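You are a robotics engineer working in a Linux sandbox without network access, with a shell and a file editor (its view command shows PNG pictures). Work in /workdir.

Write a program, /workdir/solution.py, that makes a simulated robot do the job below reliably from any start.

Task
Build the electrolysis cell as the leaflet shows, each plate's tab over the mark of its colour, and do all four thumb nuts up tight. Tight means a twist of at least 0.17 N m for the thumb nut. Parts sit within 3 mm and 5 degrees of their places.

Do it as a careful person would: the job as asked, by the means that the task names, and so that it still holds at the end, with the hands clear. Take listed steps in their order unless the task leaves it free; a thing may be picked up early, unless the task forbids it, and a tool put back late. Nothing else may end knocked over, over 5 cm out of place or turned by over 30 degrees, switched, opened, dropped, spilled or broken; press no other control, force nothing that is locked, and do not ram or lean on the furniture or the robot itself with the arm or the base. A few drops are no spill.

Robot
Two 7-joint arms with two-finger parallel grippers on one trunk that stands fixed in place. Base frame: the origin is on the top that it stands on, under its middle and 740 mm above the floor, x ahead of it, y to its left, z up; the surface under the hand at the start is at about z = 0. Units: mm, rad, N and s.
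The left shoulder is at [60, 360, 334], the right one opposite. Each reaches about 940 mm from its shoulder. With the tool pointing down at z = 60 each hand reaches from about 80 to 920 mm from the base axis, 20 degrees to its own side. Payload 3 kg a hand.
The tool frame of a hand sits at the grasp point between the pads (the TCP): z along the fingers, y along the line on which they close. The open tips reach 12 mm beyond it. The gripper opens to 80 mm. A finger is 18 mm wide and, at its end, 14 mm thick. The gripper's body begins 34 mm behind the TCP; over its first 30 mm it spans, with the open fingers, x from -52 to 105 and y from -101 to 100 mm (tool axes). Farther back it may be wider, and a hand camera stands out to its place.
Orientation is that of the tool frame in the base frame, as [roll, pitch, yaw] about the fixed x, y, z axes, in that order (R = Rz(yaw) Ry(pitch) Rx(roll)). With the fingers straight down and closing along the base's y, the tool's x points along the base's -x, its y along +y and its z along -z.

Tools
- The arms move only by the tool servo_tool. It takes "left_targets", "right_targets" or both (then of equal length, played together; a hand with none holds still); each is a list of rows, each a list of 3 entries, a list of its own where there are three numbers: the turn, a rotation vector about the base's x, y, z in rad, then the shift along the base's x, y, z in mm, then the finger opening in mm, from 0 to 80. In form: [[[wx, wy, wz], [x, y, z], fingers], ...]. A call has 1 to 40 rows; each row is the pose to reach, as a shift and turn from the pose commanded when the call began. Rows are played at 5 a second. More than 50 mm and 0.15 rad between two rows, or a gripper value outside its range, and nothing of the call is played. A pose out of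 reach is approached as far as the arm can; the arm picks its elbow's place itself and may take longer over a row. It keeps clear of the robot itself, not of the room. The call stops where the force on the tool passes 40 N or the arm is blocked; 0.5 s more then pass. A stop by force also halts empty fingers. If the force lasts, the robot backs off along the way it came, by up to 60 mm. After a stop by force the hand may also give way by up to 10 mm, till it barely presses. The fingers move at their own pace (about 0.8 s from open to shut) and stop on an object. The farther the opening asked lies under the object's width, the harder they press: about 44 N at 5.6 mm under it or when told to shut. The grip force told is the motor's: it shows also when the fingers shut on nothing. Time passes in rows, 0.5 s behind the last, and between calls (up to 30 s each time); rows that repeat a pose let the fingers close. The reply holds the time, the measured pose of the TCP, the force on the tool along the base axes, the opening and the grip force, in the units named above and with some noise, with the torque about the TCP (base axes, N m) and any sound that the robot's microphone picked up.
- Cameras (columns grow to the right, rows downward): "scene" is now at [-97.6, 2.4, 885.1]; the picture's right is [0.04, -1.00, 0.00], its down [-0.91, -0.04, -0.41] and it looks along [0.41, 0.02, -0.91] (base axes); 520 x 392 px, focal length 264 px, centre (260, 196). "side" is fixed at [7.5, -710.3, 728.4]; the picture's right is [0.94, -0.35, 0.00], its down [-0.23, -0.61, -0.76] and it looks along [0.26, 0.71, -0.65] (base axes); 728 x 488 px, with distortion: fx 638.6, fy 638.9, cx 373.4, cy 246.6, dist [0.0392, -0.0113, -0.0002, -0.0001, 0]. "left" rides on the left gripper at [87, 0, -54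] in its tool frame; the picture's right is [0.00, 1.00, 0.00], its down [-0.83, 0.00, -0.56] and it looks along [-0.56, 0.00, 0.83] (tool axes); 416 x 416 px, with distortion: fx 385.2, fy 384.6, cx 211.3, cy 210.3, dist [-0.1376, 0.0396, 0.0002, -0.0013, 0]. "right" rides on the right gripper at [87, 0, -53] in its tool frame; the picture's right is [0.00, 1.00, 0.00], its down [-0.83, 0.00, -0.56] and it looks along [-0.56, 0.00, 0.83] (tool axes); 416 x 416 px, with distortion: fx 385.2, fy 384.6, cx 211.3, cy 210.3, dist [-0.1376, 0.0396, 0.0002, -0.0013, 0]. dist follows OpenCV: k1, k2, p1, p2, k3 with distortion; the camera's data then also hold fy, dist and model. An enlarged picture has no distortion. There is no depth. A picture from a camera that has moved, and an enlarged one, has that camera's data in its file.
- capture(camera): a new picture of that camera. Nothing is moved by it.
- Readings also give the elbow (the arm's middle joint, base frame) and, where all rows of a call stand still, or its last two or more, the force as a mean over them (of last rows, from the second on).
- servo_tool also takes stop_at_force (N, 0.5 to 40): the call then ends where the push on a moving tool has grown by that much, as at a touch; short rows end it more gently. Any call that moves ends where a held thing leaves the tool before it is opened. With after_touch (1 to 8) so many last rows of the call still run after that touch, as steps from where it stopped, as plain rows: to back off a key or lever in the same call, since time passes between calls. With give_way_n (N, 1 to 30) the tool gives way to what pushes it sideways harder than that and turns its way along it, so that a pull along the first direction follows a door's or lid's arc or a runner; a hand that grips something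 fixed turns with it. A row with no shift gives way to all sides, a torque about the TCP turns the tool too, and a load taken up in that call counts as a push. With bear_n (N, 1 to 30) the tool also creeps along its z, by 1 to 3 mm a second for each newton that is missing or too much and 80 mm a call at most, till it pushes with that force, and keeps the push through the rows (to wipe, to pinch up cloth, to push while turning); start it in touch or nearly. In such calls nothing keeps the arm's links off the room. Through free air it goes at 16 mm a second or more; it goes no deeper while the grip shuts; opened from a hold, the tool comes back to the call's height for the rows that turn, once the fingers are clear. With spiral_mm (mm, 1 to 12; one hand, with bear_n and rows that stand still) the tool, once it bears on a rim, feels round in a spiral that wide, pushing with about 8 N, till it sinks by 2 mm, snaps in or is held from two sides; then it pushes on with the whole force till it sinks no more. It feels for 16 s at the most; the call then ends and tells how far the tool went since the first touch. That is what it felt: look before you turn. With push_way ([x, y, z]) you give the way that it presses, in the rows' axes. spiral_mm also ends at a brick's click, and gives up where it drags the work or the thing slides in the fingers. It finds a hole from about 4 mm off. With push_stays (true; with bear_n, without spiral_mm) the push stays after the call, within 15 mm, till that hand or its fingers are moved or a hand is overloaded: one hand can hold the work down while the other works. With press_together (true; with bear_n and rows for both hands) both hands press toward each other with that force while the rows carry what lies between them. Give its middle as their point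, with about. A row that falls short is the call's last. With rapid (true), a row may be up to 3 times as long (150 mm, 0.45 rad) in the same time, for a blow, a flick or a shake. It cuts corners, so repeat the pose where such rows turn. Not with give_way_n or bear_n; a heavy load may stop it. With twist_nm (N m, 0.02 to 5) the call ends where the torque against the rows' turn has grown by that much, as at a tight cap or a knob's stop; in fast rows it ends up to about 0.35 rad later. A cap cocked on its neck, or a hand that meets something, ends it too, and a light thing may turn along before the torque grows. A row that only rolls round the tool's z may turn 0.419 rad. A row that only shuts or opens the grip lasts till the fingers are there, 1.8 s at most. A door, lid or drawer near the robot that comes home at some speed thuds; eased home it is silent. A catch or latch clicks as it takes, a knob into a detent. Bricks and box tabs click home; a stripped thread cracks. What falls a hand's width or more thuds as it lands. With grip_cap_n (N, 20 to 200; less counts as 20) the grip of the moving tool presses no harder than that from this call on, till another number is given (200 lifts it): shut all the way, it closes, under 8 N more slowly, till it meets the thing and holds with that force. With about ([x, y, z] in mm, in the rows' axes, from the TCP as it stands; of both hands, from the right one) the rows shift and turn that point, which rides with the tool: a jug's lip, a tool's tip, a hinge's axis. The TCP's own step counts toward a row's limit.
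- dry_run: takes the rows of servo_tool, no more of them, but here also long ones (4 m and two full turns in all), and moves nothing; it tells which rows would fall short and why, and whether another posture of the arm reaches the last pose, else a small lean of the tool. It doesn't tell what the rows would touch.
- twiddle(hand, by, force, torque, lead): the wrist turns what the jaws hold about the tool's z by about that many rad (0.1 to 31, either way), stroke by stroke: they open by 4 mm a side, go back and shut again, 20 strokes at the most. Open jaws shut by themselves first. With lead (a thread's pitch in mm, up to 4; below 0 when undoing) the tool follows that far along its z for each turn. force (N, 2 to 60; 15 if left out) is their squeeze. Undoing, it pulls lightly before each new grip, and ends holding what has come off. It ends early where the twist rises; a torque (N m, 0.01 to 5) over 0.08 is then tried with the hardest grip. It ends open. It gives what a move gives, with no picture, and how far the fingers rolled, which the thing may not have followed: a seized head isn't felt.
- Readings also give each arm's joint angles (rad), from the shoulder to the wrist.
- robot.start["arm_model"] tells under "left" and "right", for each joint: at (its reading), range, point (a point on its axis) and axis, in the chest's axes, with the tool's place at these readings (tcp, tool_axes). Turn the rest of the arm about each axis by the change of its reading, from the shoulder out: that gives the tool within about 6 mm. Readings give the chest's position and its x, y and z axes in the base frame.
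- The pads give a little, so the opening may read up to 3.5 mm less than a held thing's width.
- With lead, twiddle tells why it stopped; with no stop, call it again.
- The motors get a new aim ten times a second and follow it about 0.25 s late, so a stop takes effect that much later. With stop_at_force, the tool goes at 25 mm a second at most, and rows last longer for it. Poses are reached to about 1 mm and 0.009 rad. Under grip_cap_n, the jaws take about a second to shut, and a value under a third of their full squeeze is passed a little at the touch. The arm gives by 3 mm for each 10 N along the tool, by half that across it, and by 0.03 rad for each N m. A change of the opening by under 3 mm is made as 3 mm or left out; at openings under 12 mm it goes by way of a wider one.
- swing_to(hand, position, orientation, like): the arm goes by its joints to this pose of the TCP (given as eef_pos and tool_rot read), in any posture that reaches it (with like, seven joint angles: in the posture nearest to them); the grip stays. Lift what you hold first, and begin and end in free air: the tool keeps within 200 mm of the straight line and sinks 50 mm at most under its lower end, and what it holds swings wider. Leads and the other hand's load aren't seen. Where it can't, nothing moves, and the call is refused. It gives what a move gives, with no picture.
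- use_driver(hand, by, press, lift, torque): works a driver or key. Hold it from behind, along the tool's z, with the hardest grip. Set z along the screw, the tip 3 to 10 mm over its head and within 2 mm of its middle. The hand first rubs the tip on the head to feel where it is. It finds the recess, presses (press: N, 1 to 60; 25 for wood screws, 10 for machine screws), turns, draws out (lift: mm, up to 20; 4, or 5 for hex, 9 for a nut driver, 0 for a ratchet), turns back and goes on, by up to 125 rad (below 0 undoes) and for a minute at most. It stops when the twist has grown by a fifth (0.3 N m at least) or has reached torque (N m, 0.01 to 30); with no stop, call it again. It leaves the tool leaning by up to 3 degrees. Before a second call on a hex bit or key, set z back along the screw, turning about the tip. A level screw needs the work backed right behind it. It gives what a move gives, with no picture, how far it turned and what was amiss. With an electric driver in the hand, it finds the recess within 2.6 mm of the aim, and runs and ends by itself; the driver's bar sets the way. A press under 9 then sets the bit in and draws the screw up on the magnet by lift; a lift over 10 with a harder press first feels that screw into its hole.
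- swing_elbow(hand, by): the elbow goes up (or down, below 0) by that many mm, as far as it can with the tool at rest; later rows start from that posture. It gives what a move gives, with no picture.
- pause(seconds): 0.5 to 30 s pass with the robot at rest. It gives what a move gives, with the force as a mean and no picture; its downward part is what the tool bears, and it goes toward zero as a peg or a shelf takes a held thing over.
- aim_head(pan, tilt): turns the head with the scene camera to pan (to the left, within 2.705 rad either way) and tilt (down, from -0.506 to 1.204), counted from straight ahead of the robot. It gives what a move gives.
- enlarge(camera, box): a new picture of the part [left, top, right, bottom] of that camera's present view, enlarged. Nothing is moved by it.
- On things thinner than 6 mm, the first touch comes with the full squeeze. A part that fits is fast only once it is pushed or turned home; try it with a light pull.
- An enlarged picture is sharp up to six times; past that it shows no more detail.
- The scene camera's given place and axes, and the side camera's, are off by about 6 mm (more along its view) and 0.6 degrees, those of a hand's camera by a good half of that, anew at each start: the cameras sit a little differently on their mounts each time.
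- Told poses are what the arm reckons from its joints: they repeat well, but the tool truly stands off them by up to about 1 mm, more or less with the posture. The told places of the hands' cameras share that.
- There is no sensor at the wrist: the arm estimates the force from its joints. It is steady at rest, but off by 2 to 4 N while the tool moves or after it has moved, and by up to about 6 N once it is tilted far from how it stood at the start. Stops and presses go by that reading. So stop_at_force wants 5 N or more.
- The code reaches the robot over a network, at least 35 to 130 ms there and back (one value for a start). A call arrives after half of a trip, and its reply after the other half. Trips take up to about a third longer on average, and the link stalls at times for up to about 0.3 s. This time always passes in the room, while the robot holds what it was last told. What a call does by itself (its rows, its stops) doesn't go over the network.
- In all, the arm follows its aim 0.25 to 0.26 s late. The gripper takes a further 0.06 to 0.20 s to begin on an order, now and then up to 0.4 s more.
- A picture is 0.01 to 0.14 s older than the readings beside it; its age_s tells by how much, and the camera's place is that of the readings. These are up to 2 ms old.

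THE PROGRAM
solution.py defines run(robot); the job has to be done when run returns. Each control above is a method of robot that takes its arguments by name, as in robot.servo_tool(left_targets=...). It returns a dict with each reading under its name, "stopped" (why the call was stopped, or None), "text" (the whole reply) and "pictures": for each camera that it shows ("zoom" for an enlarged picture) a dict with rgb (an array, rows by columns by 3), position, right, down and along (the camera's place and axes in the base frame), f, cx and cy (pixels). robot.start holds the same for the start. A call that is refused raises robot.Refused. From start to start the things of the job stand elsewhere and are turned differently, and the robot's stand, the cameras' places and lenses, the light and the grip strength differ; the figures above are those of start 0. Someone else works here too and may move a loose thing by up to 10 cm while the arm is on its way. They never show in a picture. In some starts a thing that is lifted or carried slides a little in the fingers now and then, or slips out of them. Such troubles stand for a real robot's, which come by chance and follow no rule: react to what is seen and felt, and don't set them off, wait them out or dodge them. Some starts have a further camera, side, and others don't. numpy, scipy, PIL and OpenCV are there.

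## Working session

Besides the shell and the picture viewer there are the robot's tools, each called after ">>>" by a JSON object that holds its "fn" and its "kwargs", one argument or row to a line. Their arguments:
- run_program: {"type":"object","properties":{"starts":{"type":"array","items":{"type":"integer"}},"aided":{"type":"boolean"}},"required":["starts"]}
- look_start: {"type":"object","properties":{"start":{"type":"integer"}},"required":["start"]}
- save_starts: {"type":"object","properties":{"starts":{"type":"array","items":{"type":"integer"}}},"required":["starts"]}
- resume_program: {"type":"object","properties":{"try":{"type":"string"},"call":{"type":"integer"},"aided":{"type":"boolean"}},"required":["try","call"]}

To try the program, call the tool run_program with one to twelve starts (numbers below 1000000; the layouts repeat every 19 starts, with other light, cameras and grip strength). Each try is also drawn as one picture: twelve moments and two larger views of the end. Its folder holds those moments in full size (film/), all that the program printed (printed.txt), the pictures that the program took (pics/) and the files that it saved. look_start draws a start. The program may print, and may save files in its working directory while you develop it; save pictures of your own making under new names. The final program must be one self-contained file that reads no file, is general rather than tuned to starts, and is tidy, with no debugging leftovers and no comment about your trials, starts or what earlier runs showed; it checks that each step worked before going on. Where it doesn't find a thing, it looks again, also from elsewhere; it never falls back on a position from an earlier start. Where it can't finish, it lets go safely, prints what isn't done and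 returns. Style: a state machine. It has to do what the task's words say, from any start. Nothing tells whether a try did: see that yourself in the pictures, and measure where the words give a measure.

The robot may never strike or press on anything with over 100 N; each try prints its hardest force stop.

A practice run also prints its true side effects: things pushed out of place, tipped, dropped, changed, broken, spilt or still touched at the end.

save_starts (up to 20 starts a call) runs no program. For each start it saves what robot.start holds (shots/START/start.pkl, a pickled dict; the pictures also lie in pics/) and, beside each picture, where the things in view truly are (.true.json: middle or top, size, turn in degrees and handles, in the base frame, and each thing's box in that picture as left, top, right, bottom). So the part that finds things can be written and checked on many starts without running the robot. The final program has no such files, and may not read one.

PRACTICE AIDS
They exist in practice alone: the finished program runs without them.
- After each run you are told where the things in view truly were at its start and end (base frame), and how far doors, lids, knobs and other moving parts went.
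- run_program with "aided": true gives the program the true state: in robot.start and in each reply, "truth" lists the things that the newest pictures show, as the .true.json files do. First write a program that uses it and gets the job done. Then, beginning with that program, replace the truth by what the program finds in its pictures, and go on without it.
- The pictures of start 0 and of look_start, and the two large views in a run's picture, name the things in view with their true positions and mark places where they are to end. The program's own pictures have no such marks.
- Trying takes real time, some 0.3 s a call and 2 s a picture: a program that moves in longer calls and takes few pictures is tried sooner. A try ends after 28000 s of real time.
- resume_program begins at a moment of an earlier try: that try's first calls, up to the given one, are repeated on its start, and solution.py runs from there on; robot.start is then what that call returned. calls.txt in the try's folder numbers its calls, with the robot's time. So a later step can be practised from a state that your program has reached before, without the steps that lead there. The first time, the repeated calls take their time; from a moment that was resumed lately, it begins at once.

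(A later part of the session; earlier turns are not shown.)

>>> {"fn": "run_program", "kwargs": {
  "starts": [57,0,75,94,43,74,91,72,21,86,77,45],
  "aided": true
}}

```text
start 57: the program ran to its end; ended at 2245 s after 1862 calls; force stops 2, the hardest at 40 N; side effects: none; picture: runs/063_start57/film.png
truly, at the start (base frame, mm): cell base middle [238.0, 20.0, 40.0], turned 27.0 degrees; cell gasket middle [261.0, 337.0, 20.0], turned -95.0 degrees; anode plate middle [373.0, 211.0, 20.0], turned -86.0 degrees; membrane frame middle [345.0, 342.0, 20.0], turned -100.0 degrees; cathode plate middle [274.0, 203.0, 20.0], turned -99.0 degrees; cell gasket middle [460.0, 220.0, 14.0], turned -97.0 degrees; top cell block middle [141.0, -165.0, 9.0], turned 157.0 degrees; clamp bar middle [423.0, -237.0, 17.0], turned -85.0 degrees; clamp bar middle [388.0, -292.0, 18.0], turned -89.0 degrees; thumb nut middle [289.0, -126.0, 8.0], turned -18.0 degrees; thumb nut middle [592.0, -280.0, 8.0], turned 4.0 degrees; thumb nut middle [468.0, -192.0, 12.0], turned 135.0 degrees; thumb nut middle [414.0, -330.0, 12.0], turned 168.0 degrees; leaflet middle [634.0, -1.0, 133.0], turned -89.0 degrees
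truly, at the end (base frame, mm): cell base middle [238.0, 18.0, 40.0], turned 26.0 degrees; cell gasket middle [239.0, 18.0, 31.0], turned -153.0 degrees; anode plate middle [228.0, 13.0, 34.0], turned 26.0 degrees; membrane frame middle [239.0, 19.0, 38.0], turned -154.0 degrees; cathode plate middle [249.0, 23.0, 41.0], turned 26.0 degrees; cell gasket middle [239.0, 18.0, 44.0], turned -154.0 degrees; top cell block middle [239.0, 18.0, 54.0], turned -154.0 degrees; clamp bar middle [215.0, 7.0, 67.0], turned -154.0 degrees; clamp bar middle [261.0, 30.0, 69.0], turned 26.0 degrees; thumb nut middle [244.0, 66.0, 79.0], turned 135.0 degrees; thumb nut middle [197.0, 43.0, 79.0], turned -24.0 degrees; thumb nut middle [279.0, -6.0, 83.0], turned -129.0 degrees; thumb nut middle [233.0, -29.0, 79.0], turned -177.0 degrees
ORDER A [[238.0, 20.0]]
The cell is built and its four nuts are tight.
job ended at 1794.1
visits 24 gains 0:199 1:198 2:217 3:200 0:178 1:178 2:180 3:179 0:47 1:31 2:24 3:40 0:23 1:13 2:0 3:23 0:8 1:0 2:0 3:0 0:4 1:0 2:0 3:0
PROBE nut 0 right grip 20.6 mean 0.38 N m [0.46, 0.22, 0.46, 0.18, 0.56] yielded 1 deg in all
PROBE nut 1 right grip 20.9 mean 0.35 N m [0.45, 0.26, 0.37, 0.28, 0.36] yielded 0 deg in all
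PROBE nut 2 right grip 21.1 mean 0.35 N m [0.18, 0.34, 0.33, 0.38, 0.51] yielded 0 deg in all
PROBE nut 3 right grip 21.1 mean 0.24 N m [0.46, -0.1, 0.29, 0.3, 0.26] yielded 8 deg in all
  z [('cell g', 31.0, 0), ('anode ', 34.0, 0), ('membra', 37.0, 0), ('cathod', 41.0, 0), ('cell g', 44.0, 0), ('top ce', 54.0, 0), ('clamp ', 67.0, 0), ('clamp ', 67.0, 0), ('thumb ', 79.0, 0), ('thumb ', 79.0, 0), ('thumb ', 79.0, 0), ('thumb ', 79.0, 0)]
ALL TIGHT, nut 0
  curve -1 -5:-0.26 -10:-0.22 -16:-0.16 -22:-0.27 -28:-0.08 -33:-0.26 -39:-0.08 -45:-0.15 -51:-0.06 -56:0.09 -62:-0.01 -68:-0.12
  curve 1 -62:0.09 -57:0.10 -51:0.18 -45:0.16 -40:0.05 -34:-0.01 -29:0.08 -23:0.26 -18:0.26 -13:0.20 -7:0.19 -2:0.16 3:0.37 4:0.28 4:0.06 4:0.27
  undone 1514 deg in 9
  z [('cell g', 31.0, 0), ('anode ', 34.0, 0), ('membra', 38.0, 0), ('cathod', 41.0, 0), ('cell g', 44.0, 0), ('top ce', 54.0, 0), ('clamp ', 67.0, 0), ('clamp ', 69.0, 3), ('thumb ', 79.0, 0), ('thumb ', 79.0, 0), ('thumb ', 83.0, 0), ('thumb ', 79.0, 0)]
PARTNER LOOSE, nut 0
  curve 1 5:0.36 5:0.30 5:0.31 5:0.19 5:0.01 5:0.21 5:-0.02 5:0.03 5:0.52 5:0.36 5:0.15 5:0.17
  gains ['0:0', '0:0', '0:0']
  curve -1 -5:-0.18 -11:-0.13 -17:-0.08 -23:-0.11 -29:-0.23 -35:-0.05 -41:-0.20 -47:-0.11 -53:0.00 -58:-0.15 -64:-0.12 -70:-0.03
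  curve 1 -64:-0.14 -58:0.05 -53:0.02 -48:0.01 -42:-0.22 -36:0.14 -30:-0.13 -25:-0.28 -19:-0.13 -14:0.00 -8:-0.02 -3:0.09 0:0.20 0:-0.02 0:0.04 0:-0.06
  z [('cell g', 31.0, 0), ('anode ', 34.0, 0), ('membra', 38.0, 0), ('cathod', 41.0, 0), ('cell g', 44.0, 0), ('top ce', 54.0, 0), ('clamp ', 67.0, 0), ('clamp ', 69.0, 3), ('thumb ', 79.0, 0), ('thumb ', 79.0, 0), ('thumb ', 83.0, 0), ('thumb ', 79.0, 0)]

start 0: the program ran to its end; ended at 2224 s after 1762 calls; force stops 1, the hardest at 40 N; side effects: none; picture: runs/063_start0/film.png
truly, at the start (base frame, mm): cell base middle [238.0, 20.0, 40.0], turned 27.0 degrees; cell gasket middle [261.0, 337.0, 20.0], turned -95.0 degrees; anode plate middle [373.0, 211.0, 20.0], turned -86.0 degrees; membrane frame middle [345.0, 342.0, 20.0], turned -100.0 degrees; cathode plate middle [274.0, 203.0, 20.0], turned -99.0 degrees; cell gasket middle [459.0, 220.0, 14.0], turned -96.0 degrees; top cell block middle [141.0, -165.0, 9.0], turned 157.0 degrees; clamp bar middle [423.0, -236.0, 17.0], turned -85.0 degrees; clamp bar middle [388.0, -291.0, 18.0], turned -89.0 degrees; thumb nut middle [289.0, -126.0, 8.0], turned -18.0 degrees; thumb nut middle [592.0, -280.0, 8.0], turned 4.0 degrees; thumb nut middle [468.0, -192.0, 12.0], turned 135.0 degrees; thumb nut middle [415.0, -329.0, 12.0], turned 168.0 degrees; leaflet middle [634.0, -1.0, 133.0], turned -89.0 degrees
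truly, at the end (base frame, mm): cell base middle [239.0, 19.0, 40.0], turned 26.0 degrees; cell gasket middle [239.0, 18.0, 31.0], turned -154.0 degrees; anode plate middle [228.0, 14.0, 34.0], turned 26.0 degrees; membrane frame middle [239.0, 19.0, 38.0], turned -154.0 degrees; cathode plate middle [250.0, 24.0, 41.0], turned 26.0 degrees; cell gasket middle [239.0, 19.0, 44.0], turned -154.0 degrees; top cell block middle [239.0, 19.0, 54.0], turned -154.0 degrees; clamp bar middle [216.0, 8.0, 67.0], turned -154.0 degrees; clamp bar middle [262.0, 31.0, 69.0], turned -154.0 degrees; thumb nut middle [245.0, 66.0, 79.0], turned -48.0 degrees; thumb nut middle [198.0, 43.0, 79.0], turned -69.0 degrees; thumb nut middle [280.0, -6.0, 83.0], turned -176.0 degrees; thumb nut middle [233.0, -29.0, 79.0], turned -63.0 degrees
ORDER A [[238.0, 20.0]]
GRIP: the part slipped out of the fingers
GRIP: the part slipped out of the fingers
CARRY: the fingers do not hold the clamp bar
The cell is built and its four nuts are tight.
job ended at 1736.4
visits 16 gains 0:209 1:211 2:209 3:217 0:188 1:185 2:189 3:190 0:48 1:21 2:90 3:56 0:0 1:0 2:0 3:2
PROBE nut 0 right grip 43.7 mean 0.54 N m [0.42, 0.5, 0.54, 0.65, 0.61] yielded 0 deg in all
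PROBE nut 1 right grip 43.5 mean 0.50 N m [0.56, 0.39, 0.42, 0.72, 0.39] yielded 0 deg in all
PROBE nut 2 right grip 44.2 mean 0.53 N m [0.77, 0.55, 0.48, 0.4, 0.42] yielded 2 deg in all
PROBE nut 3 right grip 43.8 mean 0.55 N m [0.57, 0.64, 0.52, 0.66, 0.36] yielded 2 deg in all
  z [('cell g', 31.0, 0), ('anode ', 34.0, 0), ('membra', 37.0, 0), ('cathod', 41.0, 0), ('cell g', 44.0, 0), ('top ce', 54.0, 0), ('clamp ', 67.0, 180), ('clamp ', 67.0, 0), ('thumb ', 79.0, 0), ('thumb ', 79.0, 0), ('thumb ', 79.0, 0), ('thumb ', 79.0, 0)]
ALL TIGHT, nut 0
  curve -1 -5:0.00 -11:0.00 -16:0.29 -22:0.04 -28:-0.12 -34:0.02 -40:-0.07 -46:0.05 -51:-0.01 -57:-0.06 -63:-0.07 -68:-0.01
  curve 1 -63:0.33 -57:0.49 -51:0.28 -46:0.02 -40:0.22 -35:0.09 -29:0.07 -23:0.18 -17:0.29 -12:0.23 -6:0.33 0:0.19 0:0.87 0:0.46 0:0.39 0:0.39
  undone 1535 deg in 9
  z [('cell g', 31.0, 0), ('anode ', 34.0, 0), ('membra', 38.0, 0), ('cathod', 41.0, 0), ('cell g', 44.0, 0), ('top ce', 54.0, 0), ('clamp ', 67.0, 180), ('clamp ', 69.0, 3), ('thumb ', 79.0, 0), ('thumb ', 79.0, 0), ('thumb ', 83.0, 0), ('thumb ', 79.0, 0)]
PARTNER LOOSE, nut 0
  curve 1 1:1.01 1:0.52 1:0.50 1:0.34 1:0.26 1:0.02 0:-0.07 1:0.32 1:0.64 1:0.52 1:0.44 1:0.30
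  gains ['0:-1', '0:1', '0:0']
  curve -1 -6:-0.08 -12:-0.17 -18:-0.09 -24:-0.03 -30:-0.06 -35:0.00 -41:0.03 -47:-0.11 -53:0.04 -58:0.19 -64:-0.07 -70:0.08
  curve 1 -65:0.08 -59:0.11 -53:0.03 -47:0.06 -42:-0.02 -36:0.25 -31:0.17 -25:0.04 -19:0.13 -13:0.30 -8:0.19 -2:0.31 0:0.65 0:0.58 0:0.44 0:0.39
  z [('cell g', 31.0, 0), ('anode ', 34.0, 0), ('membra', 38.0, 0), ('cathod', 41.0, 0), ('cell g', 44.0, 0), ('top ce', 54.0, 0), ('clamp ', 67.0, 180), ('clamp ', 69.0, 3), ('thumb ', 79.0, 0), ('thumb ', 79.0, 0), ('thumb ', 83.0, 0), ('thumb ', 79.0, 0)]

start 75: the program ran to its end; ended at 2377 s after 1881 calls; force stops 0; side effects: none; picture: runs/063_start75/film.png
truly, at the start (base frame, mm): cell base middle [166.0, 77.0, 40.0], turned -105.0 degrees; cell gasket middle [214.0, 453.0, 20.0], turned -90.0 degrees; anode plate middle [311.0, 314.0, 20.0], turned -110.0 degrees; membrane frame middle [298.0, 443.0, 20.0], turned -85.0 degrees; cathode plate middle [207.0, 309.0, 20.0], turned -94.0 degrees; cell gasket middle [403.0, 324.0, 14.0], turned -91.0 degrees; top cell block middle [200.0, -163.0, 9.0], turned 127.0 degrees; clamp bar middle [340.0, -95.0, 18.0], turned -89.0 degrees; clamp bar middle [356.0, -154.0, 18.0], turned -96.0 degrees; thumb nut middle [427.0, 63.0, 8.0], turned -38.0 degrees; thumb nut middle [280.0, 69.0, 8.0], turned 165.0 degrees; thumb nut middle [298.0, -6.0, 8.0], turned -131.0 degrees; leaflet middle [579.0, 100.0, 133.0], turned -90.0 degrees
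truly, at the end (base frame, mm): cell base middle [167.0, 76.0, 40.0], turned -106.0 degrees; cell gasket middle [166.0, 75.0, 31.0], turned -106.0 degrees; anode plate middle [170.0, 87.0, 34.0], turned -106.0 degrees; membrane frame middle [167.0, 75.0, 38.0], turned 74.0 degrees; cathode plate middle [163.0, 64.0, 41.0], turned -106.0 degrees; cell gasket middle [166.0, 76.0, 44.0], turned -106.0 degrees; top cell block middle [167.0, 76.0, 54.0], turned 74.0 degrees; clamp bar middle [160.0, 50.0, 69.0], turned 74.0 degrees; clamp bar middle [173.0, 101.0, 67.0], turned -105.0 degrees; thumb nut middle [135.0, 112.0, 79.0], turned 15.0 degrees; thumb nut middle [121.0, 62.0, 83.0], turned -107.0 degrees; thumb nut middle [212.0, 90.0, 79.0], turned -36.0 degrees; thumb nut middle [198.0, 40.0, 79.0], turned -116.0 degrees
ORDER A [[166.0, 77.0]]
CHOOSE: there is no way to take the cathode plate as it seems to lie
The cell is built and its four nuts are tight.
job ended at 1942.1
visits 24 gains 0:209 1:204 2:216 3:202 0:173 1:206 2:179 3:181 0:32 1:5 2:24 3:46 0:42 1:0 2:0 3:32 0:0 1:0 2:0 3:4 0:0 1:0 2:0 3:1
PROBE nut 0 right grip 22.0 mean 0.33 N m [0.12, 0.57, 0.42, 0.26, 0.28] yielded 1 deg in all
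PROBE nut 1 right grip 22.2 mean 0.27 N m [0.25, 0.14, 0.43, 0.12, 0.43] yielded 0 deg in all
PROBE nut 2 right grip 22.3 mean 0.40 N m [0.54, 0.48, 0.3, 0.36, 0.32] yielded 0 deg in all
PROBE nut 3 right grip 21.9 mean 0.31 N m [0.31, 0.38, 0.32, 0.1, 0.44] yielded 1 deg in all
  z [('cell g', 31.0, 0), ('anode ', 34.0, 0), ('membra', 37.0, 0), ('cathod', 41.0, 0), ('cell g', 44.0, 0), ('top ce', 54.0, 0), ('clamp ', 67.0, 0), ('clamp ', 67.0, 0), ('thumb ', 79.0, 0), ('thumb ', 79.0, 0), ('thumb ', 79.0, 0), ('thumb ', 79.0, 0)]
ALL TIGHT, nut 0
  curve -1 -5:-0.20 -11:-0.01 -17:-0.28 -23:-0.20 -28:-0.14 -34:-0.08 -40:0.03 -46:0.09 -51:-0.03 -57:-0.15 -63:0.02 -69:-0.09
  curve 1 -63:0.06 -57:0.28 -52:0.03 -46:0.11 -40:-0.01 -35:-0.05 -29:0.05 -23:-0.00 -18:0.26 -12:0.09 -6:0.01 -1:0.22 0:0.31 0:0.20 0:0.15 0:0.07
  undone 1534 deg in 9
  z [('cell g', 31.0, 0), ('anode ', 34.0, 0), ('membra', 38.0, 0), ('cathod', 41.0, 0), ('cell g', 44.0, 0), ('top ce', 54.0, 0), ('clamp ', 69.0, 3), ('clamp ', 67.0, 0), ('thumb ', 79.0, 0), ('thumb ', 83.0, 0), ('thumb ', 79.0, 0), ('thumb ', 79.0, 0)]
PARTNER LOOSE, nut 0
  curve 1 1:0.33 1:0.22 1:0.27 1:0.10 1:0.16 1:0.13 1:0.12 1:0.11 1:0.31 1:0.36 1:0.27 1:0.27
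  gains ['0:0']
  curve -1 -6:-0.21 -12:-0.14 -17:-0.08 -23:-0.11 -29:-0.02 -35:-0.24 -40:0.07 -46:-0.30 -52:-0.06 -57:0.04 -63:-0.16 -69:-0.15
  curve 1 -63:-0.09 -57:-0.20 -52:-0.00 -46:-0.00 -40:-0.15 -35:-0.09 -29:-0.18 -23:-0.14 -17:-0.10 -12:-0.10 -6:0.06 0:0.05 0:0.12 0:-0.02 0:0.05 0:0.01
  z [('cell g', 31.0, 0), ('anode ', 34.0, 0), ('membra', 38.0, 0), ('cathod', 41.0, 0), ('cell g', 44.0, 0), ('top ce', 54.0, 0), ('clamp ', 69.0, 3), ('clamp ', 67.0, 0), ('thumb ', 79.0, 0), ('thumb ', 83.0, 0), ('thumb ', 79.0, 0), ('thumb ', 79.0, 0)]

start 94: the program ran to its end; ended at 2207 s after 1752 calls; force stops 1, the hardest at 40 N; side effects: none; picture: runs/063_start94/film.png
truly, at the start (base frame, mm): cell base middle [166.0, 77.0, 40.0], turned -105.0 degrees; cell gasket middle [213.0, 453.0, 20.0], turned -90.0 degrees; anode plate middle [311.0, 314.0, 20.0], turned -110.0 degrees; membrane frame middle [298.0, 443.0, 20.0], turned -85.0 degrees; cathode plate middle [207.0, 309.0, 20.0], turned -94.0 degrees; cell gasket middle [402.0, 324.0, 14.0], turned -91.0 degrees; top cell block middle [200.0, -163.0, 9.0], turned 127.0 degrees; clamp bar middle [340.0, -95.0, 18.0], turned -89.0 degrees; clamp bar middle [356.0, -154.0, 18.0], turned -96.0 degrees; thumb nut middle [427.0, 63.0, 8.0], turned -38.0 degrees; thumb nut middle [340.0, -236.0, 12.0], turned 55.0 degrees; thumb nut middle [280.0, 69.0, 8.0], turned 165.0 degrees; thumb nut middle [298.0, -6.0, 8.0], turned -131.0 degrees; leaflet middle [579.0, 100.0, 133.0], turned -90.0 degrees
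truly, at the end (base frame, mm): cell base middle [166.0, 75.0, 40.0], turned -106.0 degrees; cell gasket middle [166.0, 75.0, 31.0], turned -106.0 degrees; anode plate middle [170.0, 87.0, 34.0], turned -105.0 degrees; membrane frame middle [166.0, 75.0, 38.0], turned 75.0 degrees; cathode plate middle [164.0, 64.0, 41.0], turned -105.0 degrees; cell gasket middle [166.0, 75.0, 44.0], turned -105.0 degrees; top cell block middle [166.0, 76.0, 54.0], turned 75.0 degrees; clamp bar middle [160.0, 51.0, 69.0], turned -105.0 degrees; clamp bar middle [173.0, 100.0, 67.0], turned -106.0 degrees; thumb nut middle [135.0, 111.0, 79.0], turned 49.0 degrees; thumb nut middle [121.0, 61.0, 82.0], turned 66.0 degrees; thumb nut middle [212.0, 89.0, 79.0], turned 26.0 degrees; thumb nut middle [198.0, 39.0, 79.0], turned -117.0 degrees
ORDER A [[166.0, 77.0]]
The cell is built and its four nuts are tight.
job ended at 1787.0
visits 20 gains 0:205 1:210 2:210 3:199 0:178 1:160 2:187 3:180 0:24 1:13 2:24 3:39 0:31 1:30 2:23 3:19 0:15 1:0 2:1 3:1
PROBE nut 0 right grip 21.9 mean 0.32 N m [0.38, 0.29, 0.29, 0.29, 0.34] yielded 2 deg in all
PROBE nut 1 right grip 22.0 mean 0.34 N m [0.3, 0.38, 0.26, 0.46, 0.33] yielded 0 deg in all
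PROBE nut 2 right grip 21.8 mean 0.28 N m [0.32, 0.26, 0.31, 0.26, 0.24] yielded 2 deg in all
PROBE nut 3 right grip 22.2 mean 0.25 N m [0.24, 0.2, 0.31, 0.24, 0.29] yielded 10 deg in all
  z [('cell g', 31.0, 0), ('anode ', 34.0, 0), ('membra', 37.0, 0), ('cathod', 41.0, 0), ('cell g', 44.0, 0), ('top ce', 54.0, 0), ('clamp ', 67.0, 0), ('clamp ', 67.0, 0), ('thumb ', 79.0, 0), ('thumb ', 79.0, 0), ('thumb ', 79.0, 0), ('thumb ', 79.0, 0)]
ALL TIGHT, nut 0
  curve -1 -5:-0.28 -10:-0.14 -16:-0.18 -22:-0.25 -28:-0.04 -33:-0.14 -39:-0.08 -45:-0.16 -50:0.00 -56:0.11 -62:0.09 -68:0.04
  curve 1 -62:0.17 -57:0.08 -51:0.15 -46:0.19 -40:0.29 -34:0.21 -29:0.08 -23:0.23 -18:0.17 -13:0.17 -7:0.19 -2:0.23 4:0.34 4:0.26 4:0.25 4:0.09
  undone 1372 deg in 8
  z [('cell g', 31.0, 0), ('anode ', 34.0, 0), ('membra', 38.0, 0), ('cathod', 41.0, 0), ('cell g', 44.0, 0), ('top ce', 54.0, 0), ('clamp ', 69.0, 3), ('clamp ', 67.0, 0), ('thumb ', 79.0, 0), ('thumb ', 82.0, 0), ('thumb ', 79.0, 0), ('thumb ', 79.0, 0)]
PARTNER LOOSE, nut 0
  curve 1 1:0.17 1:0.12 1:0.06 1:0.00 1:-0.10 1:-0.05 1:-0.21 1:0.05 1:0.19 1:0.05 1:-0.02 1:-0.07
  gains ['0:0']
  curve -1 -5:-0.04 -10:-0.02 -16:0.06 -22:-0.15 -28:-0.14 -33:-0.10 -39:-0.04 -45:0.04 -51:0.01 -57:0.09 -62:0.01 -68:-0.03
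  curve 1 -63:-0.02 -57:0.06 -51:0.00 -46:0.19 -40:0.16 -35:0.06 -29:0.10 -23:0.20 -18:0.34 -12:0.22 -7:0.19 -1:0.15 0:0.31 0:0.28 0:0.22 0:0.20
  z [('cell g', 31.0, 0), ('anode ', 34.0, 0), ('membra', 38.0, 0), ('cathod', 41.0, 0), ('cell g', 44.0, 0), ('top ce', 54.0, 0), ('clamp ', 69.0, 3), ('clamp ', 67.0, 0), ('thumb ', 79.0, 0), ('thumb ', 82.0, 0), ('thumb ', 79.0, 0), ('thumb ', 79.0, 0)]

start 43: the program ran to its end; ended at 2209 s after 1780 calls; force stops 0; side effects: none; picture: runs/063_start43/film.png
truly, at the start (base frame, mm): cell base middle [215.0, 36.0, 40.0], turned -164.0 degrees; cell gasket middle [213.0, 399.0, 20.0], turned -88.0 degrees; anode plate middle [330.0, 257.0, 20.0], turned -94.0 degrees; membrane frame middle [321.0, 400.0, 20.0], turned -77.0 degrees; cathode plate middle [229.0, 274.0, 20.0], turned -93.0 degrees; cell gasket middle [405.0, 245.0, 20.0], turned -90.0 degrees; top cell block middle [200.0, -217.0, 9.0], turned -124.0 degrees; clamp bar middle [355.0, -196.0, 18.0], turned -91.0 degrees; clamp bar middle [340.0, -239.0, 18.0], turned -96.0 degrees; thumb nut middle [344.0, -283.0, 12.0], turned 85.0 degrees; thumb nut middle [65.0, -63.0, 8.0], turned 10.0 degrees; thumb nut middle [358.0, -82.0, 9.0], turned 29.0 degrees; thumb nut middle [510.0, -231.0, 8.0], turned 152.0 degrees; leaflet middle [558.0, 43.0, 133.0], turned -88.0 degrees
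truly, at the end (base frame, mm): cell base middle [215.0, 35.0, 40.0], turned -164.0 degrees; cell gasket middle [215.0, 35.0, 31.0], turned 16.0 degrees; anode plate middle [226.0, 38.0, 34.0], turned -164.0 degrees; membrane frame middle [215.0, 35.0, 38.0], turned -164.0 degrees; cathode plate middle [203.0, 32.0, 41.0], turned -164.0 degrees; cell gasket middle [215.0, 34.0, 44.0], turned -164.0 degrees; top cell block middle [215.0, 35.0, 54.0], turned -164.0 degrees; clamp bar middle [239.0, 42.0, 67.0], turned 15.0 degrees; clamp bar middle [191.0, 27.0, 69.0], turned -164.0 degrees; thumb nut middle [201.0, -11.0, 79.0], turned -32.0 degrees; thumb nut middle [251.0, 3.0, 79.0], turned 85.0 degrees; thumb nut middle [229.0, 80.0, 79.0], turned 20.0 degrees; thumb nut middle [179.0, 66.0, 83.0], turned 172.0 degrees
ORDER A [[215.0, 36.0]]
GRIP: the left hand fell short
GRIP: the part slipped out of the fingers
The cell is built and its four nuts are tight.
job ended at 1780.1
visits 21 gains 0:203 1:208 2:208 3:210 0:179 1:161 2:188 3:176 0:44 1:21 2:24 3:27 0:18 1:22 2:9 3:3 0:0 1:0 2:3 3:20 0:1
PROBE nut 0 right grip 22.0 mean 0.28 N m [0.18, 0.3, 0.41, 0.16, 0.32] yielded 5 deg in all
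PROBE nut 1 right grip 22.2 mean 0.36 N m [0.28, 0.38, 0.22, 0.41, 0.52] yielded 0 deg in all
PROBE nut 2 right grip 21.8 mean 0.31 N m [0.26, 0.26, 0.4, 0.31, 0.3] yielded 2 deg in all
PROBE nut 3 right grip 22.1 mean 0.28 N m [0.27, 0.36, 0.34, 0.2, 0.21] yielded 2 deg in all
  z [('cell g', 31.0, 0), ('anode ', 34.0, 0), ('membra', 37.0, 0), ('cathod', 41.0, 0), ('cell g', 44.0, 0), ('top ce', 54.0, 0), ('clamp ', 67.0, 0), ('clamp ', 67.0, 0), ('thumb ', 79.0, 0), ('thumb ', 79.0, 0), ('thumb ', 79.0, 0), ('thumb ', 79.0, 0)]
ALL TIGHT, nut 0
  curve -1 -5:-0.30 -10:-0.32 -16:-0.19 -22:-0.33 -28:-0.33 -34:-0.32 -39:-0.36 -45:-0.26 -51:-0.37 -56:-0.35 -62:-0.34 -68:-0.21
  curve 1 -62:-0.05 -57:-0.12 -51:-0.04 -45:-0.13 -40:0.04 -34:0.08 -28:-0.01 -23:-0.12 -18:-0.14 -12:-0.12 -7:0.06 -2:0.04 0:0.05 0:-0.03 0:-0.05 0:-0.21
  undone 1523 deg in 9
  z [('cell g', 31.0, 0), ('anode ', 34.0, 0), ('membra', 38.0, 0), ('cathod', 41.0, 0), ('cell g', 44.0, 0), ('top ce', 54.0, 0), ('clamp ', 67.0, 0), ('clamp ', 69.0, 3), ('thumb ', 79.0, 0), ('thumb ', 79.0, 0), ('thumb ', 79.0, 0), ('thumb ', 83.0, 0)]
PARTNER LOOSE, nut 0
  curve 1 0:0.26 0:0.18 0:0.21 0:0.24 0:0.16 0:0.06 0:0.04 0:0.31 0:0.28 0:0.31 0:0.19 0:0.22
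  gains ['0:0']
  curve -1 -5:-0.19 -11:-0.05 -17:-0.09 -23:-0.18 -28:-0.19 -34:-0.13 -40:-0.14 -45:-0.13 -51:-0.03 -57:0.03 -63:-0.01 -68:-0.00
  curve 1 -63:-0.00 -57:-0.02 -51:0.03 -45:0.01 -40:-0.01 -34:0.03 -28:0.05 -23:0.06 -17:0.03 -11:0.05 -6:0.06 0:0.19 0:0.25 0:0.06 0:-0.00 0:-0.04
  z [('cell g', 31.0, 0), ('anode ', 34.0, 0), ('membra', 38.0, 0), ('cathod', 41.0, 0), ('cell g', 44.0, 0), ('top ce', 54.0, 0), ('clamp ', 67.0, 0), ('clamp ', 69.0, 3), ('thumb ', 79.0, 0), ('thumb ', 79.0, 0), ('thumb ', 79.0, 0), ('thumb ', 83.0, 0)]

start 74: the program ran to its end; ended at 1915 s after 1623 calls; force stops 0; side effects: none; picture: runs/063_start74/film.png
truly, at the start (base frame, mm): cell base middle [285.0, -88.0, 40.0], turned -175.0 degrees; cell gasket middle [265.0, 245.0, 20.0], turned -90.0 degrees; anode plate middle [371.0, 99.0, 20.0], turned -80.0 degrees; membrane frame middle [361.0, 246.0, 20.0], turned -102.0 degrees; cathode plate middle [278.0, 121.0, 20.0], turned -90.0 degrees; cell gasket middle [455.0, 95.0, 20.0], turned -90.0 degrees; top cell block middle [83.0, -154.0, 9.0], turned -124.0 degrees; clamp bar middle [390.0, -313.0, 18.0], turned -90.0 degrees; clamp bar middle [404.0, -274.0, 8.0], turned -93.0 degrees; thumb nut middle [469.0, -359.0, 12.0], turned 165.0 degrees; thumb nut middle [518.0, -540.0, 8.0], turned -56.0 degrees; thumb nut middle [594.0, -364.0, 8.0], turned 38.0 degrees; thumb nut middle [383.0, -232.0, 8.0], turned -179.0 degrees; leaflet middle [611.0, -84.0, 133.0], turned -87.0 degrees
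truly, at the end (base frame, mm): cell base middle [283.0, -85.0, 40.0], turned -175.0 degrees; cell gasket middle [283.0, -85.0, 31.0], turned -176.0 degrees; anode plate middle [295.0, -84.0, 34.0], turned -175.0 degrees; membrane frame middle [284.0, -85.0, 38.0], turned -175.0 degrees; cathode plate middle [271.0, -86.0, 41.0], turned -175.0 degrees; cell gasket middle [283.0, -86.0, 44.0], turned 5.0 degrees; top cell block middle [284.0, -85.0, 54.0], turned 5.0 degrees; clamp bar middle [258.0, -88.0, 69.0], turned -175.0 degrees; clamp bar middle [309.0, -82.0, 67.0], turned -175.0 degrees; thumb nut middle [254.0, -47.0, 83.0], turned -110.0 degrees; thumb nut middle [306.0, -43.0, 79.0], turned -18.0 degrees; thumb nut middle [313.0, -123.0, 79.0], turned -82.0 degrees; thumb nut middle [261.0, -127.0, 79.0], turned 103.0 degrees
ORDER A [[285.0, -88.0]]
The cell is built and its four nuts are tight.
job ended at 1487.0
visits 16 gains 0:208 1:206 2:200 3:201 0:190 1:203 2:205 3:206 0:56 1:0 2:1 3:78 0:0 1:0 2:0 3:0
PROBE nut 0 left grip 44.2 mean 0.62 N m [0.57, 0.62, 0.76, 0.52, 0.66] yielded 0 deg in all
PROBE nut 1 left grip 43.4 mean 0.64 N m [0.78, 0.65, 0.71, 0.49, 0.6] yielded 0 deg in all
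PROBE nut 2 left grip 44.1 mean 0.59 N m [0.68, 0.62, 0.67, 0.48, 0.49] yielded 0 deg in all
PROBE nut 3 left grip 43.8 mean 0.58 N m [0.49, 0.49, 0.72, 0.46, 0.73] yielded 0 deg in all
  z [('cell g', 31.0, 0), ('anode ', 34.0, 0), ('membra', 37.0, 0), ('cathod', 41.0, 0), ('cell g', 44.0, 0), ('top ce', 54.0, 0), ('clamp ', 67.0, 0), ('clamp ', 67.0, 0), ('thumb ', 79.0, 0), ('thumb ', 79.0, 0), ('thumb ', 79.0, 0), ('thumb ', 79.0, 0)]
ALL TIGHT, nut 0
  curve -1 -6:0.01 -11:-0.17 -17:-0.22 -23:-0.29 -29:-0.28 -34:-0.01 -40:-0.07 -46:-0.12 -52:-0.12 -57:0.01 -63:-0.01 -69:-0.20
  curve 1 -63:-0.03 -58:0.06 -52:0.05 -46:0.00 -40:-0.03 -35:-0.15 -29:-0.01 -23:-0.01 -18:0.14 -12:0.11 -6:0.22 -1:0.18 0:0.54 0:0.40 0:0.18 0:0.20
  undone 1378 deg in 8
  z [('cell g', 31.0, 0), ('anode ', 34.0, 0), ('membra', 38.0, 0), ('cathod', 41.0, 0), ('cell g', 44.0, 0), ('top ce', 54.0, 0), ('clamp ', 69.0, 3), ('clamp ', 67.0, 0), ('thumb ', 83.0, 0), ('thumb ', 79.0, 0), ('thumb ', 79.0, 0), ('thumb ', 79.0, 0)]
PARTNER LOOSE, nut 0
  curve 1 0:0.57 0:0.31 0:0.32 0:0.41 0:0.10 0:0.18 0:0.00 0:0.14 0:0.64 0:0.50 0:0.34 0:0.22
  gains ['0:0', '0:0', '0:0']
  curve -1 -6:-0.05 -11:-0.09 -17:-0.05 -23:-0.08 -29:-0.17 -35:-0.16 -41:0.11 -47:-0.24 -53:-0.09 -58:-0.10 -64:-0.25 -70:-0.27
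  curve 1 -64:-0.14 -59:-0.14 -53:-0.16 -47:-0.19 -42:-0.21 -36:-0.23 -30:-0.07 -25:-0.13 -19:-0.10 -14:-0.06 -8:-0.03 -2:-0.07 0:0.26 0:0.40 0:0.42 0:0.09
  z [('cell g', 31.0, 0), ('anode ', 34.0, 0), ('membra', 38.0, 0), ('cathod', 41.0, 0), ('cell g', 44.0, 0), ('top ce', 54.0, 0), ('clamp ', 69.0, 3), ('clamp ', 67.0, 0), ('thumb ', 83.0, 0), ('thumb ', 79.0, 0), ('thumb ', 79.0, 0), ('thumb ', 79.0, 0)]

start 91: the program ran to its end; ended at 3156 s after 2099 calls; force stops 0; side effects: none; picture: runs/063_start91/film.png
truly, at the start (base frame, mm): cell base middle [317.0, -36.0, 40.0], turned -170.0 degrees; cell gasket middle [288.0, 344.0, 19.0], turned -100.0 degrees; anode plate middle [360.0, 208.0, 20.0], turned -93.0 degrees; membrane frame middle [389.0, 341.0, 17.0], turned -103.0 degrees; cathode plate middle [266.0, 209.0, 20.0], turned -92.0 degrees; cell gasket middle [455.0, 191.0, 20.0], turned -89.0 degrees; top cell block middle [130.0, -178.0, 9.0], turned -40.0 degrees; clamp bar middle [419.0, -172.0, 8.0], turned -88.0 degrees; clamp bar middle [405.0, -294.0, 18.0], turned -100.0 degrees; thumb nut middle [573.0, -344.0, 8.0], turned -27.0 degrees; thumb nut middle [226.0, -175.0, 8.0], turned 142.0 degrees; thumb nut middle [508.0, -200.0, 10.0], turned -7.0 degrees; thumb nut middle [458.0, -45.0, 8.0], turned -168.0 degrees; leaflet middle [632.0, -28.0, 133.0], turned -89.0 degrees
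truly, at the end (base frame, mm): cell base middle [316.0, -34.0, 40.0], turned -171.0 degrees; cell gasket middle [315.0, -34.0, 44.0], turned 9.0 degrees; anode plate middle [327.0, -32.0, 34.0], turned -171.0 degrees; membrane frame middle [315.0, -35.0, 38.0], turned -171.0 degrees; cathode plate middle [303.0, -36.0, 41.0], turned -171.0 degrees; cell gasket middle [316.0, -34.0, 31.0], turned 10.0 degrees; top cell block middle [315.0, -35.0, 55.0], turned 9.0 degrees; clamp bar middle [291.0, -38.0, 68.0], turned -171.0 degrees; clamp bar middle [342.0, -30.0, 71.0], turned -170.0 degrees; thumb nut middle [284.0, 1.0, 79.0], turned 74.0 degrees; thumb nut middle [335.0, 10.0, 78.0], turned 99.0 degrees; thumb nut middle [107.0, -291.0, 11.0], turned -95.0 degrees; thumb nut middle [297.0, -78.0, 79.0], turned -137.0 degrees
ORDER B [[317.0, -36.0]]
CARRY: the part slipped out of the fingers
TIGHTEN: the left hand did not get where it should: stopped in row 4 (left hand): the force on the tool changed by as much as was asked; the commanded pose now lies on the row's line, as far along as the tool got
TIGHTEN: the left hand did not get where it should: stopped in row 5 (left hand): the force on the tool changed by as much as was asked; the commanded pose now lies on the row's line, as far along as the tool got
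Not done: thumb nut not on
job ended at 3156.2

start 72: the program ran to its end; ended at 1875 s after 1644 calls; force stops 0; side effects: none; picture: runs/063_start72/film.png
truly, at the start (base frame, mm): cell base middle [317.0, -36.0, 40.0], turned -170.0 degrees; cell gasket middle [288.0, 344.0, 19.0], turned -100.0 degrees; anode plate middle [360.0, 208.0, 20.0], turned -93.0 degrees; membrane frame middle [389.0, 341.0, 17.0], turned -103.0 degrees; cathode plate middle [266.0, 209.0, 20.0], turned -92.0 degrees; cell gasket middle [455.0, 191.0, 20.0], turned -89.0 degrees; top cell block middle [130.0, -178.0, 9.0], turned -40.0 degrees; clamp bar middle [419.0, -172.0, 8.0], turned -88.0 degrees; clamp bar middle [405.0, -294.0, 18.0], turned -100.0 degrees; thumb nut middle [573.0, -344.0, 8.0], turned -27.0 degrees; thumb nut middle [226.0, -175.0, 8.0], turned 142.0 degrees; thumb nut middle [508.0, -200.0, 10.0], turned -7.0 degrees; thumb nut middle [458.0, -45.0, 8.0], turned -168.0 degrees; leaflet middle [632.0, -28.0, 133.0], turned -89.0 degrees
truly, at the end (base frame, mm): cell base middle [316.0, -37.0, 40.0], turned -170.0 degrees; cell gasket middle [317.0, -37.0, 44.0], turned -170.0 degrees; anode plate middle [328.0, -36.0, 34.0], turned -171.0 degrees; membrane frame middle [316.0, -37.0, 38.0], turned 10.0 degrees; cathode plate middle [305.0, -40.0, 41.0], turned -170.0 degrees; cell gasket middle [316.0, -37.0, 31.0], turned -171.0 degrees; top cell block middle [316.0, -38.0, 55.0], turned 10.0 degrees; clamp bar middle [291.0, -41.0, 69.0], turned -170.0 degrees; clamp bar middle [342.0, -32.0, 68.0], turned -170.0 degrees; thumb nut middle [284.0, -2.0, 83.0], turned 3.0 degrees; thumb nut middle [335.0, 7.0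, 79.0], turned -46.0 degrees; thumb nut middle [348.0, -72.0, 79.0], turned -178.0 degrees; thumb nut middle [297.0, -81.0, 79.0], turned 153.0 degrees
ORDER B [[317.0, -36.0]]
The cell is built and its four nuts are tight.
job ended at 1456.7
visits 20 gains 0:210 1:207 2:206 3:206 0:69 1:84 2:78 3:85 0:0 1:0 2:1 3:0 0:1 1:0 2:0 3:1 0:0 1:1 2:1 3:1
PROBE nut 0 left grip 23.7 mean 0.29 N m [0.3, 0.26, 0.32, 0.31, 0.24] yielded 1 deg in all
PROBE nut 1 left grip 23.5 mean 0.29 N m [0.27, 0.29, 0.34, 0.2, 0.32] yielded 1 deg in all
PROBE nut 2 left grip 23.2 mean 0.26 N m [0.29, 0.26, 0.15, 0.22, 0.35] yielded 1 deg in all
PROBE nut 3 left grip 23.3 mean 0.33 N m [0.32, 0.43, 0.34, 0.2, 0.35] yielded 1 deg in all
  z [('cell g', 44.0, 0), ('anode ', 34.0, 0), ('membra', 38.0, 0), ('cathod', 41.0, 0), ('cell g', 31.0, 0), ('top ce', 55.0, 0), ('clamp ', 68.0, 0), ('clamp ', 68.0, 0), ('thumb ', 79.0, 0), ('thumb ', 79.0, 0), ('thumb ', 79.0, 0), ('thumb ', 79.0, 0)]
ALL TIGHT, nut 0
  curve -1 -1:-0.40 -1:-0.24 -2:-0.24 -2:-0.19 -2:-0.11 -2:-0.10 -2:-0.06 -2:-0.15 -3:-0.22 -3:-0.30 -3:-0.17 -3:-0.21
  curve 1 -3:-0.07 -3:-0.17 -3:-0.13 -3:0.21 -3:0.08 -3:0.22 -3:0.03 -3:-0.01 -3:-0.09 -3:-0.07 -3:-0.11 -3:0.14 -3:0.23 -2:0.05 -2:0.03 -2:-0.08
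  undone 1379 deg in 8
  z [('cell g', 44.0, 0), ('anode ', 34.0, 0), ('membra', 38.0, 0), ('cathod', 41.0, 0), ('cell g', 31.0, 0), ('top ce', 55.0, 0), ('clamp ', 69.0, 2), ('clamp ', 68.0, 0), ('thumb ', 83.0, 0), ('thumb ', 79.0, 0), ('thumb ', 79.0, 0), ('thumb ', 79.0, 0)]
PARTNER LOOSE, nut 0
  curve 1 6:0.03 12:-0.01 17:0.04 23:0.02 29:-0.03 35:0.10 40:0.04 46:-0.07 51:-0.04 57:0.08 63:0.22 69:0.10
  gains ['0:-1', '0:-1', '0:-1']
  curve -1 -6:-0.10 -12:0.03 -19:0.12 -24:-0.06 -30:-0.02 -36:-0.01 -42:0.06 -47:0.00 -53:-0.03 -59:-0.04 -65:-0.01 -70:-0.04
  curve 1 -65:-0.02 -59:0.00 -53:-0.04 -48:0.07 -42:0.01 -37:-0.09 -31:-0.09 -25:0.02 -20:-0.04 -14:0.05 -8:0.06 -3:0.24 2:0.25 8:0.35 13:0.25 19:0.29
  z [('cell g', 44.0, 0), ('anode ', 34.0, 0), ('membra', 38.0, 0), ('cathod', 41.0, 0), ('cell g', 31.0, 0), ('top ce', 55.0, 0), ('clamp ', 69.0, 3), ('clamp ', 68.0, 0), ('thumb ', 83.0, 0), ('thumb ', 79.0, 0), ('thumb ', 79.0, 0), ('thumb ', 79.0, 0)]

start 21: the program ran to its end; ended at 2070 s after 1714 calls; force stops 0; side effects: none; picture: runs/063_start21/film.png
truly, at the start (base frame, mm): cell base middle [290.0, 5.0, 40.0], turned 31.0 degrees; cell gasket middle [269.0, 347.0, 20.0], turned -89.0 degrees; anode plate middle [363.0, 220.0, 20.0], turned -88.0 degrees; membrane frame middle [442.0, 358.0, 6.0], turned -87.0 degrees; cathode plate middle [275.0, 202.0, 20.0], turned -91.0 degrees; cell gasket middle [452.0, 223.0, 14.0], turned -103.0 degrees; top cell block middle [260.0, -175.0, 9.0], turned -67.0 degrees; clamp bar middle [409.0, -200.0, 18.0], turned -82.0 degrees; clamp bar middle [389.0, -270.0, 18.0], turned -90.0 degrees; thumb nut middle [279.0, -416.0, 8.0], turned -129.0 degrees; thumb nut middle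 [448.0, -61.0, 8.0], turned -19.0 degrees; thumb nut middle [450.0, -396.0, 8.0], turned -160.0 degrees; thumb nut middle [281.0, -320.0, 8.0], turned 162.0 degrees; leaflet middle [623.0, -35.0, 133.0], turned -89.0 degrees
truly, at the end (base frame, mm): cell base middle [290.0, 4.0, 40.0], turned 31.0 degrees; cell gasket middle [291.0, 5.0, 44.0], turned -149.0 degrees; anode plate middle [281.0, -2.0, 34.0], turned 31.0 degrees; membrane frame middle [291.0, 4.0, 38.0], turned -149.0 degrees; cathode plate middle [301.0, 11.0, 41.0], turned 31.0 degrees; cell gasket middle [291.0, 4.0, 31.0], turned -149.0 degrees; top cell block middle [290.0, 4.0, 55.0], turned 31.0 degrees; clamp bar middle [268.0, -9.0, 68.0], turned -149.0 degrees; clamp bar middle [312.0, 17.0, 69.0], turned -149.0 degrees; thumb nut middle [248.0, 25.0, 79.0], turned -35.0 degrees; thumb nut middle [292.0, 52.0, 79.0], turned -168.0 degrees; thumb nut middle [289.0, -44.0, 79.0], turned 43.0 degrees; thumb nut middle [333.0, -17.0, 83.0], turned -149.0 degrees
ORDER B [[290.0, 5.0]]
GRIP: the part slipped out of the fingers
The cell is built and its four nuts are tight.
job ended at 1622.7
visits 20 gains 0:199 1:199 2:199 3:200 0:90 1:95 2:99 3:82 0:0 1:0 2:1 3:1 0:1 1:1 2:1 3:1 0:0 1:0 2:1 3:0
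PROBE nut 0 right grip 23.1 mean 0.30 N m [0.29, 0.38, 0.34, 0.2, 0.28] yielded 1 deg in all
PROBE nut 1 right grip 22.8 mean 0.20 N m [0.12, 0.27, 0.1, 0.28, 0.22] yielded 1 deg in all
PROBE nut 2 right grip 22.7 mean 0.28 N m [0.3, 0.19, 0.17, 0.36, 0.4] yielded 1 deg in all
PROBE nut 3 right grip 22.9 mean 0.23 N m [0.24, 0.18, 0.33, 0.25, 0.13] yielded 2 deg in all
  z [('cell g', 44.0, 0), ('anode ', 34.0, 0), ('membra', 38.0, 0), ('cathod', 41.0, 0), ('cell g', 31.0, 0), ('top ce', 55.0, 0), ('clamp ', 68.0, 0), ('clamp ', 68.0, 0), ('thumb ', 79.0, 0), ('thumb ', 79.0, 0), ('thumb ', 79.0, 0), ('thumb ', 79.0, 0)]
ALL TIGHT, nut 0
  curve -1 0:-0.07 -1:-0.20 -1:-0.10 -1:-0.07 -1:0.03 -1:-0.01 -1:0.15 -1:-0.08 -1:-0.13 -2:-0.07 -2:0.04 -2:0.05
  curve 1 -2:-0.03 -2:-0.02 -2:-0.03 -2:0.14 -2:0.34 -2:0.26 -1:0.25 -1:0.14 -1:0.08 -1:0.07 -1:0.06 -1:0.43 -1:0.26 -1:0.31 -1:0.31 -1:0.19
  undone 1388 deg in 8
  z [('cell g', 44.0, 0), ('anode ', 34.0, 0), ('membra', 38.0, 0), ('cathod', 41.0, 0), ('cell g', 31.0, 0), ('top ce', 55.0, 0), ('clamp ', 68.0, 0), ('clamp ', 68.0, 1), ('thumb ', 79.0, 0), ('thumb ', 79.0, 0), ('thumb ', 79.0, 0), ('thumb ', 83.0, 0)]
PARTNER LOOSE, nut 0
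  curve 1 6:-0.04 11:-0.04 17:0.02 23:0.01 29:-0.08 34:-0.06 40:-0.07 46:0.11 52:-0.00 57:0.17 63:0.12 69:0.04
  gains ['0:-2', '0:-3', '0:-1']
  curve -1 -8:0.11 -14:0.04 -19:0.09 -25:0.09 -31:-0.04 -36:-0.12 -42:-0.10 -48:-0.16 -54:-0.02 -60:-0.06 -65:-0.09 -71:0.01
  curve 1 -65:-0.06 -59:-0.06 -54:-0.12 -48:0.03 -42:-0.07 -37:-0.05 -31:0.00 -25:-0.06 -19:0.13 -14:-0.02 -8:-0.03 -2:-0.10 3:0.00 9:0.01 14:-0.07 19:0.00
  z [('cell g', 44.0, 0), ('anode ', 34.0, 0), ('membra', 38.0, 0), ('cathod', 41.0, 0), ('cell g', 31.0, 0), ('top ce', 55.0, 0), ('clamp ', 68.0, 0), ('clamp ', 69.0, 3), ('thumb ', 79.0, 0), ('thumb ', 79.0, 0), ('thumb ', 79.0, 0), ('thumb ', 83.0, 0)]

start 86: the program ran to its end; ended at 2146 s after 1759 calls; force stops 0; side effects: none; picture: runs/063_start86/film.png
truly, at the start (base frame, mm): cell base middle [200.0, 37.0, 40.0], turned 8.0 degrees; cell gasket middle [267.0, 345.0, 20.0], turned -98.0 degrees; anode plate middle [366.0, 207.0, 20.0], turned -74.0 degrees; membrane frame middle [366.0, 343.0, 20.0], turned -99.0 degrees; cathode plate middle [265.0, 193.0, 20.0], turned -90.0 degrees; cell gasket middle [468.0, 192.0, 20.0], turned -88.0 degrees; top cell block middle [161.0, -217.0, 9.0], turned -27.0 degrees; clamp bar middle [399.0, -193.0, 18.0], turned -85.0 degrees; clamp bar middle [432.0, -237.0, 15.0], turned -93.0 degrees; thumb nut middle [468.0, -27.0, 8.0], turned 45.0 degrees; thumb nut middle [356.0, -384.0, 8.0], turned 20.0 degrees; thumb nut middle [320.0, 29.0, 8.0], turned 148.0 degrees; thumb nut middle [411.0, 2.0, 8.0], turned -5.0 degrees; leaflet middle [629.0, 0.0, 133.0], turned -90.0 degrees
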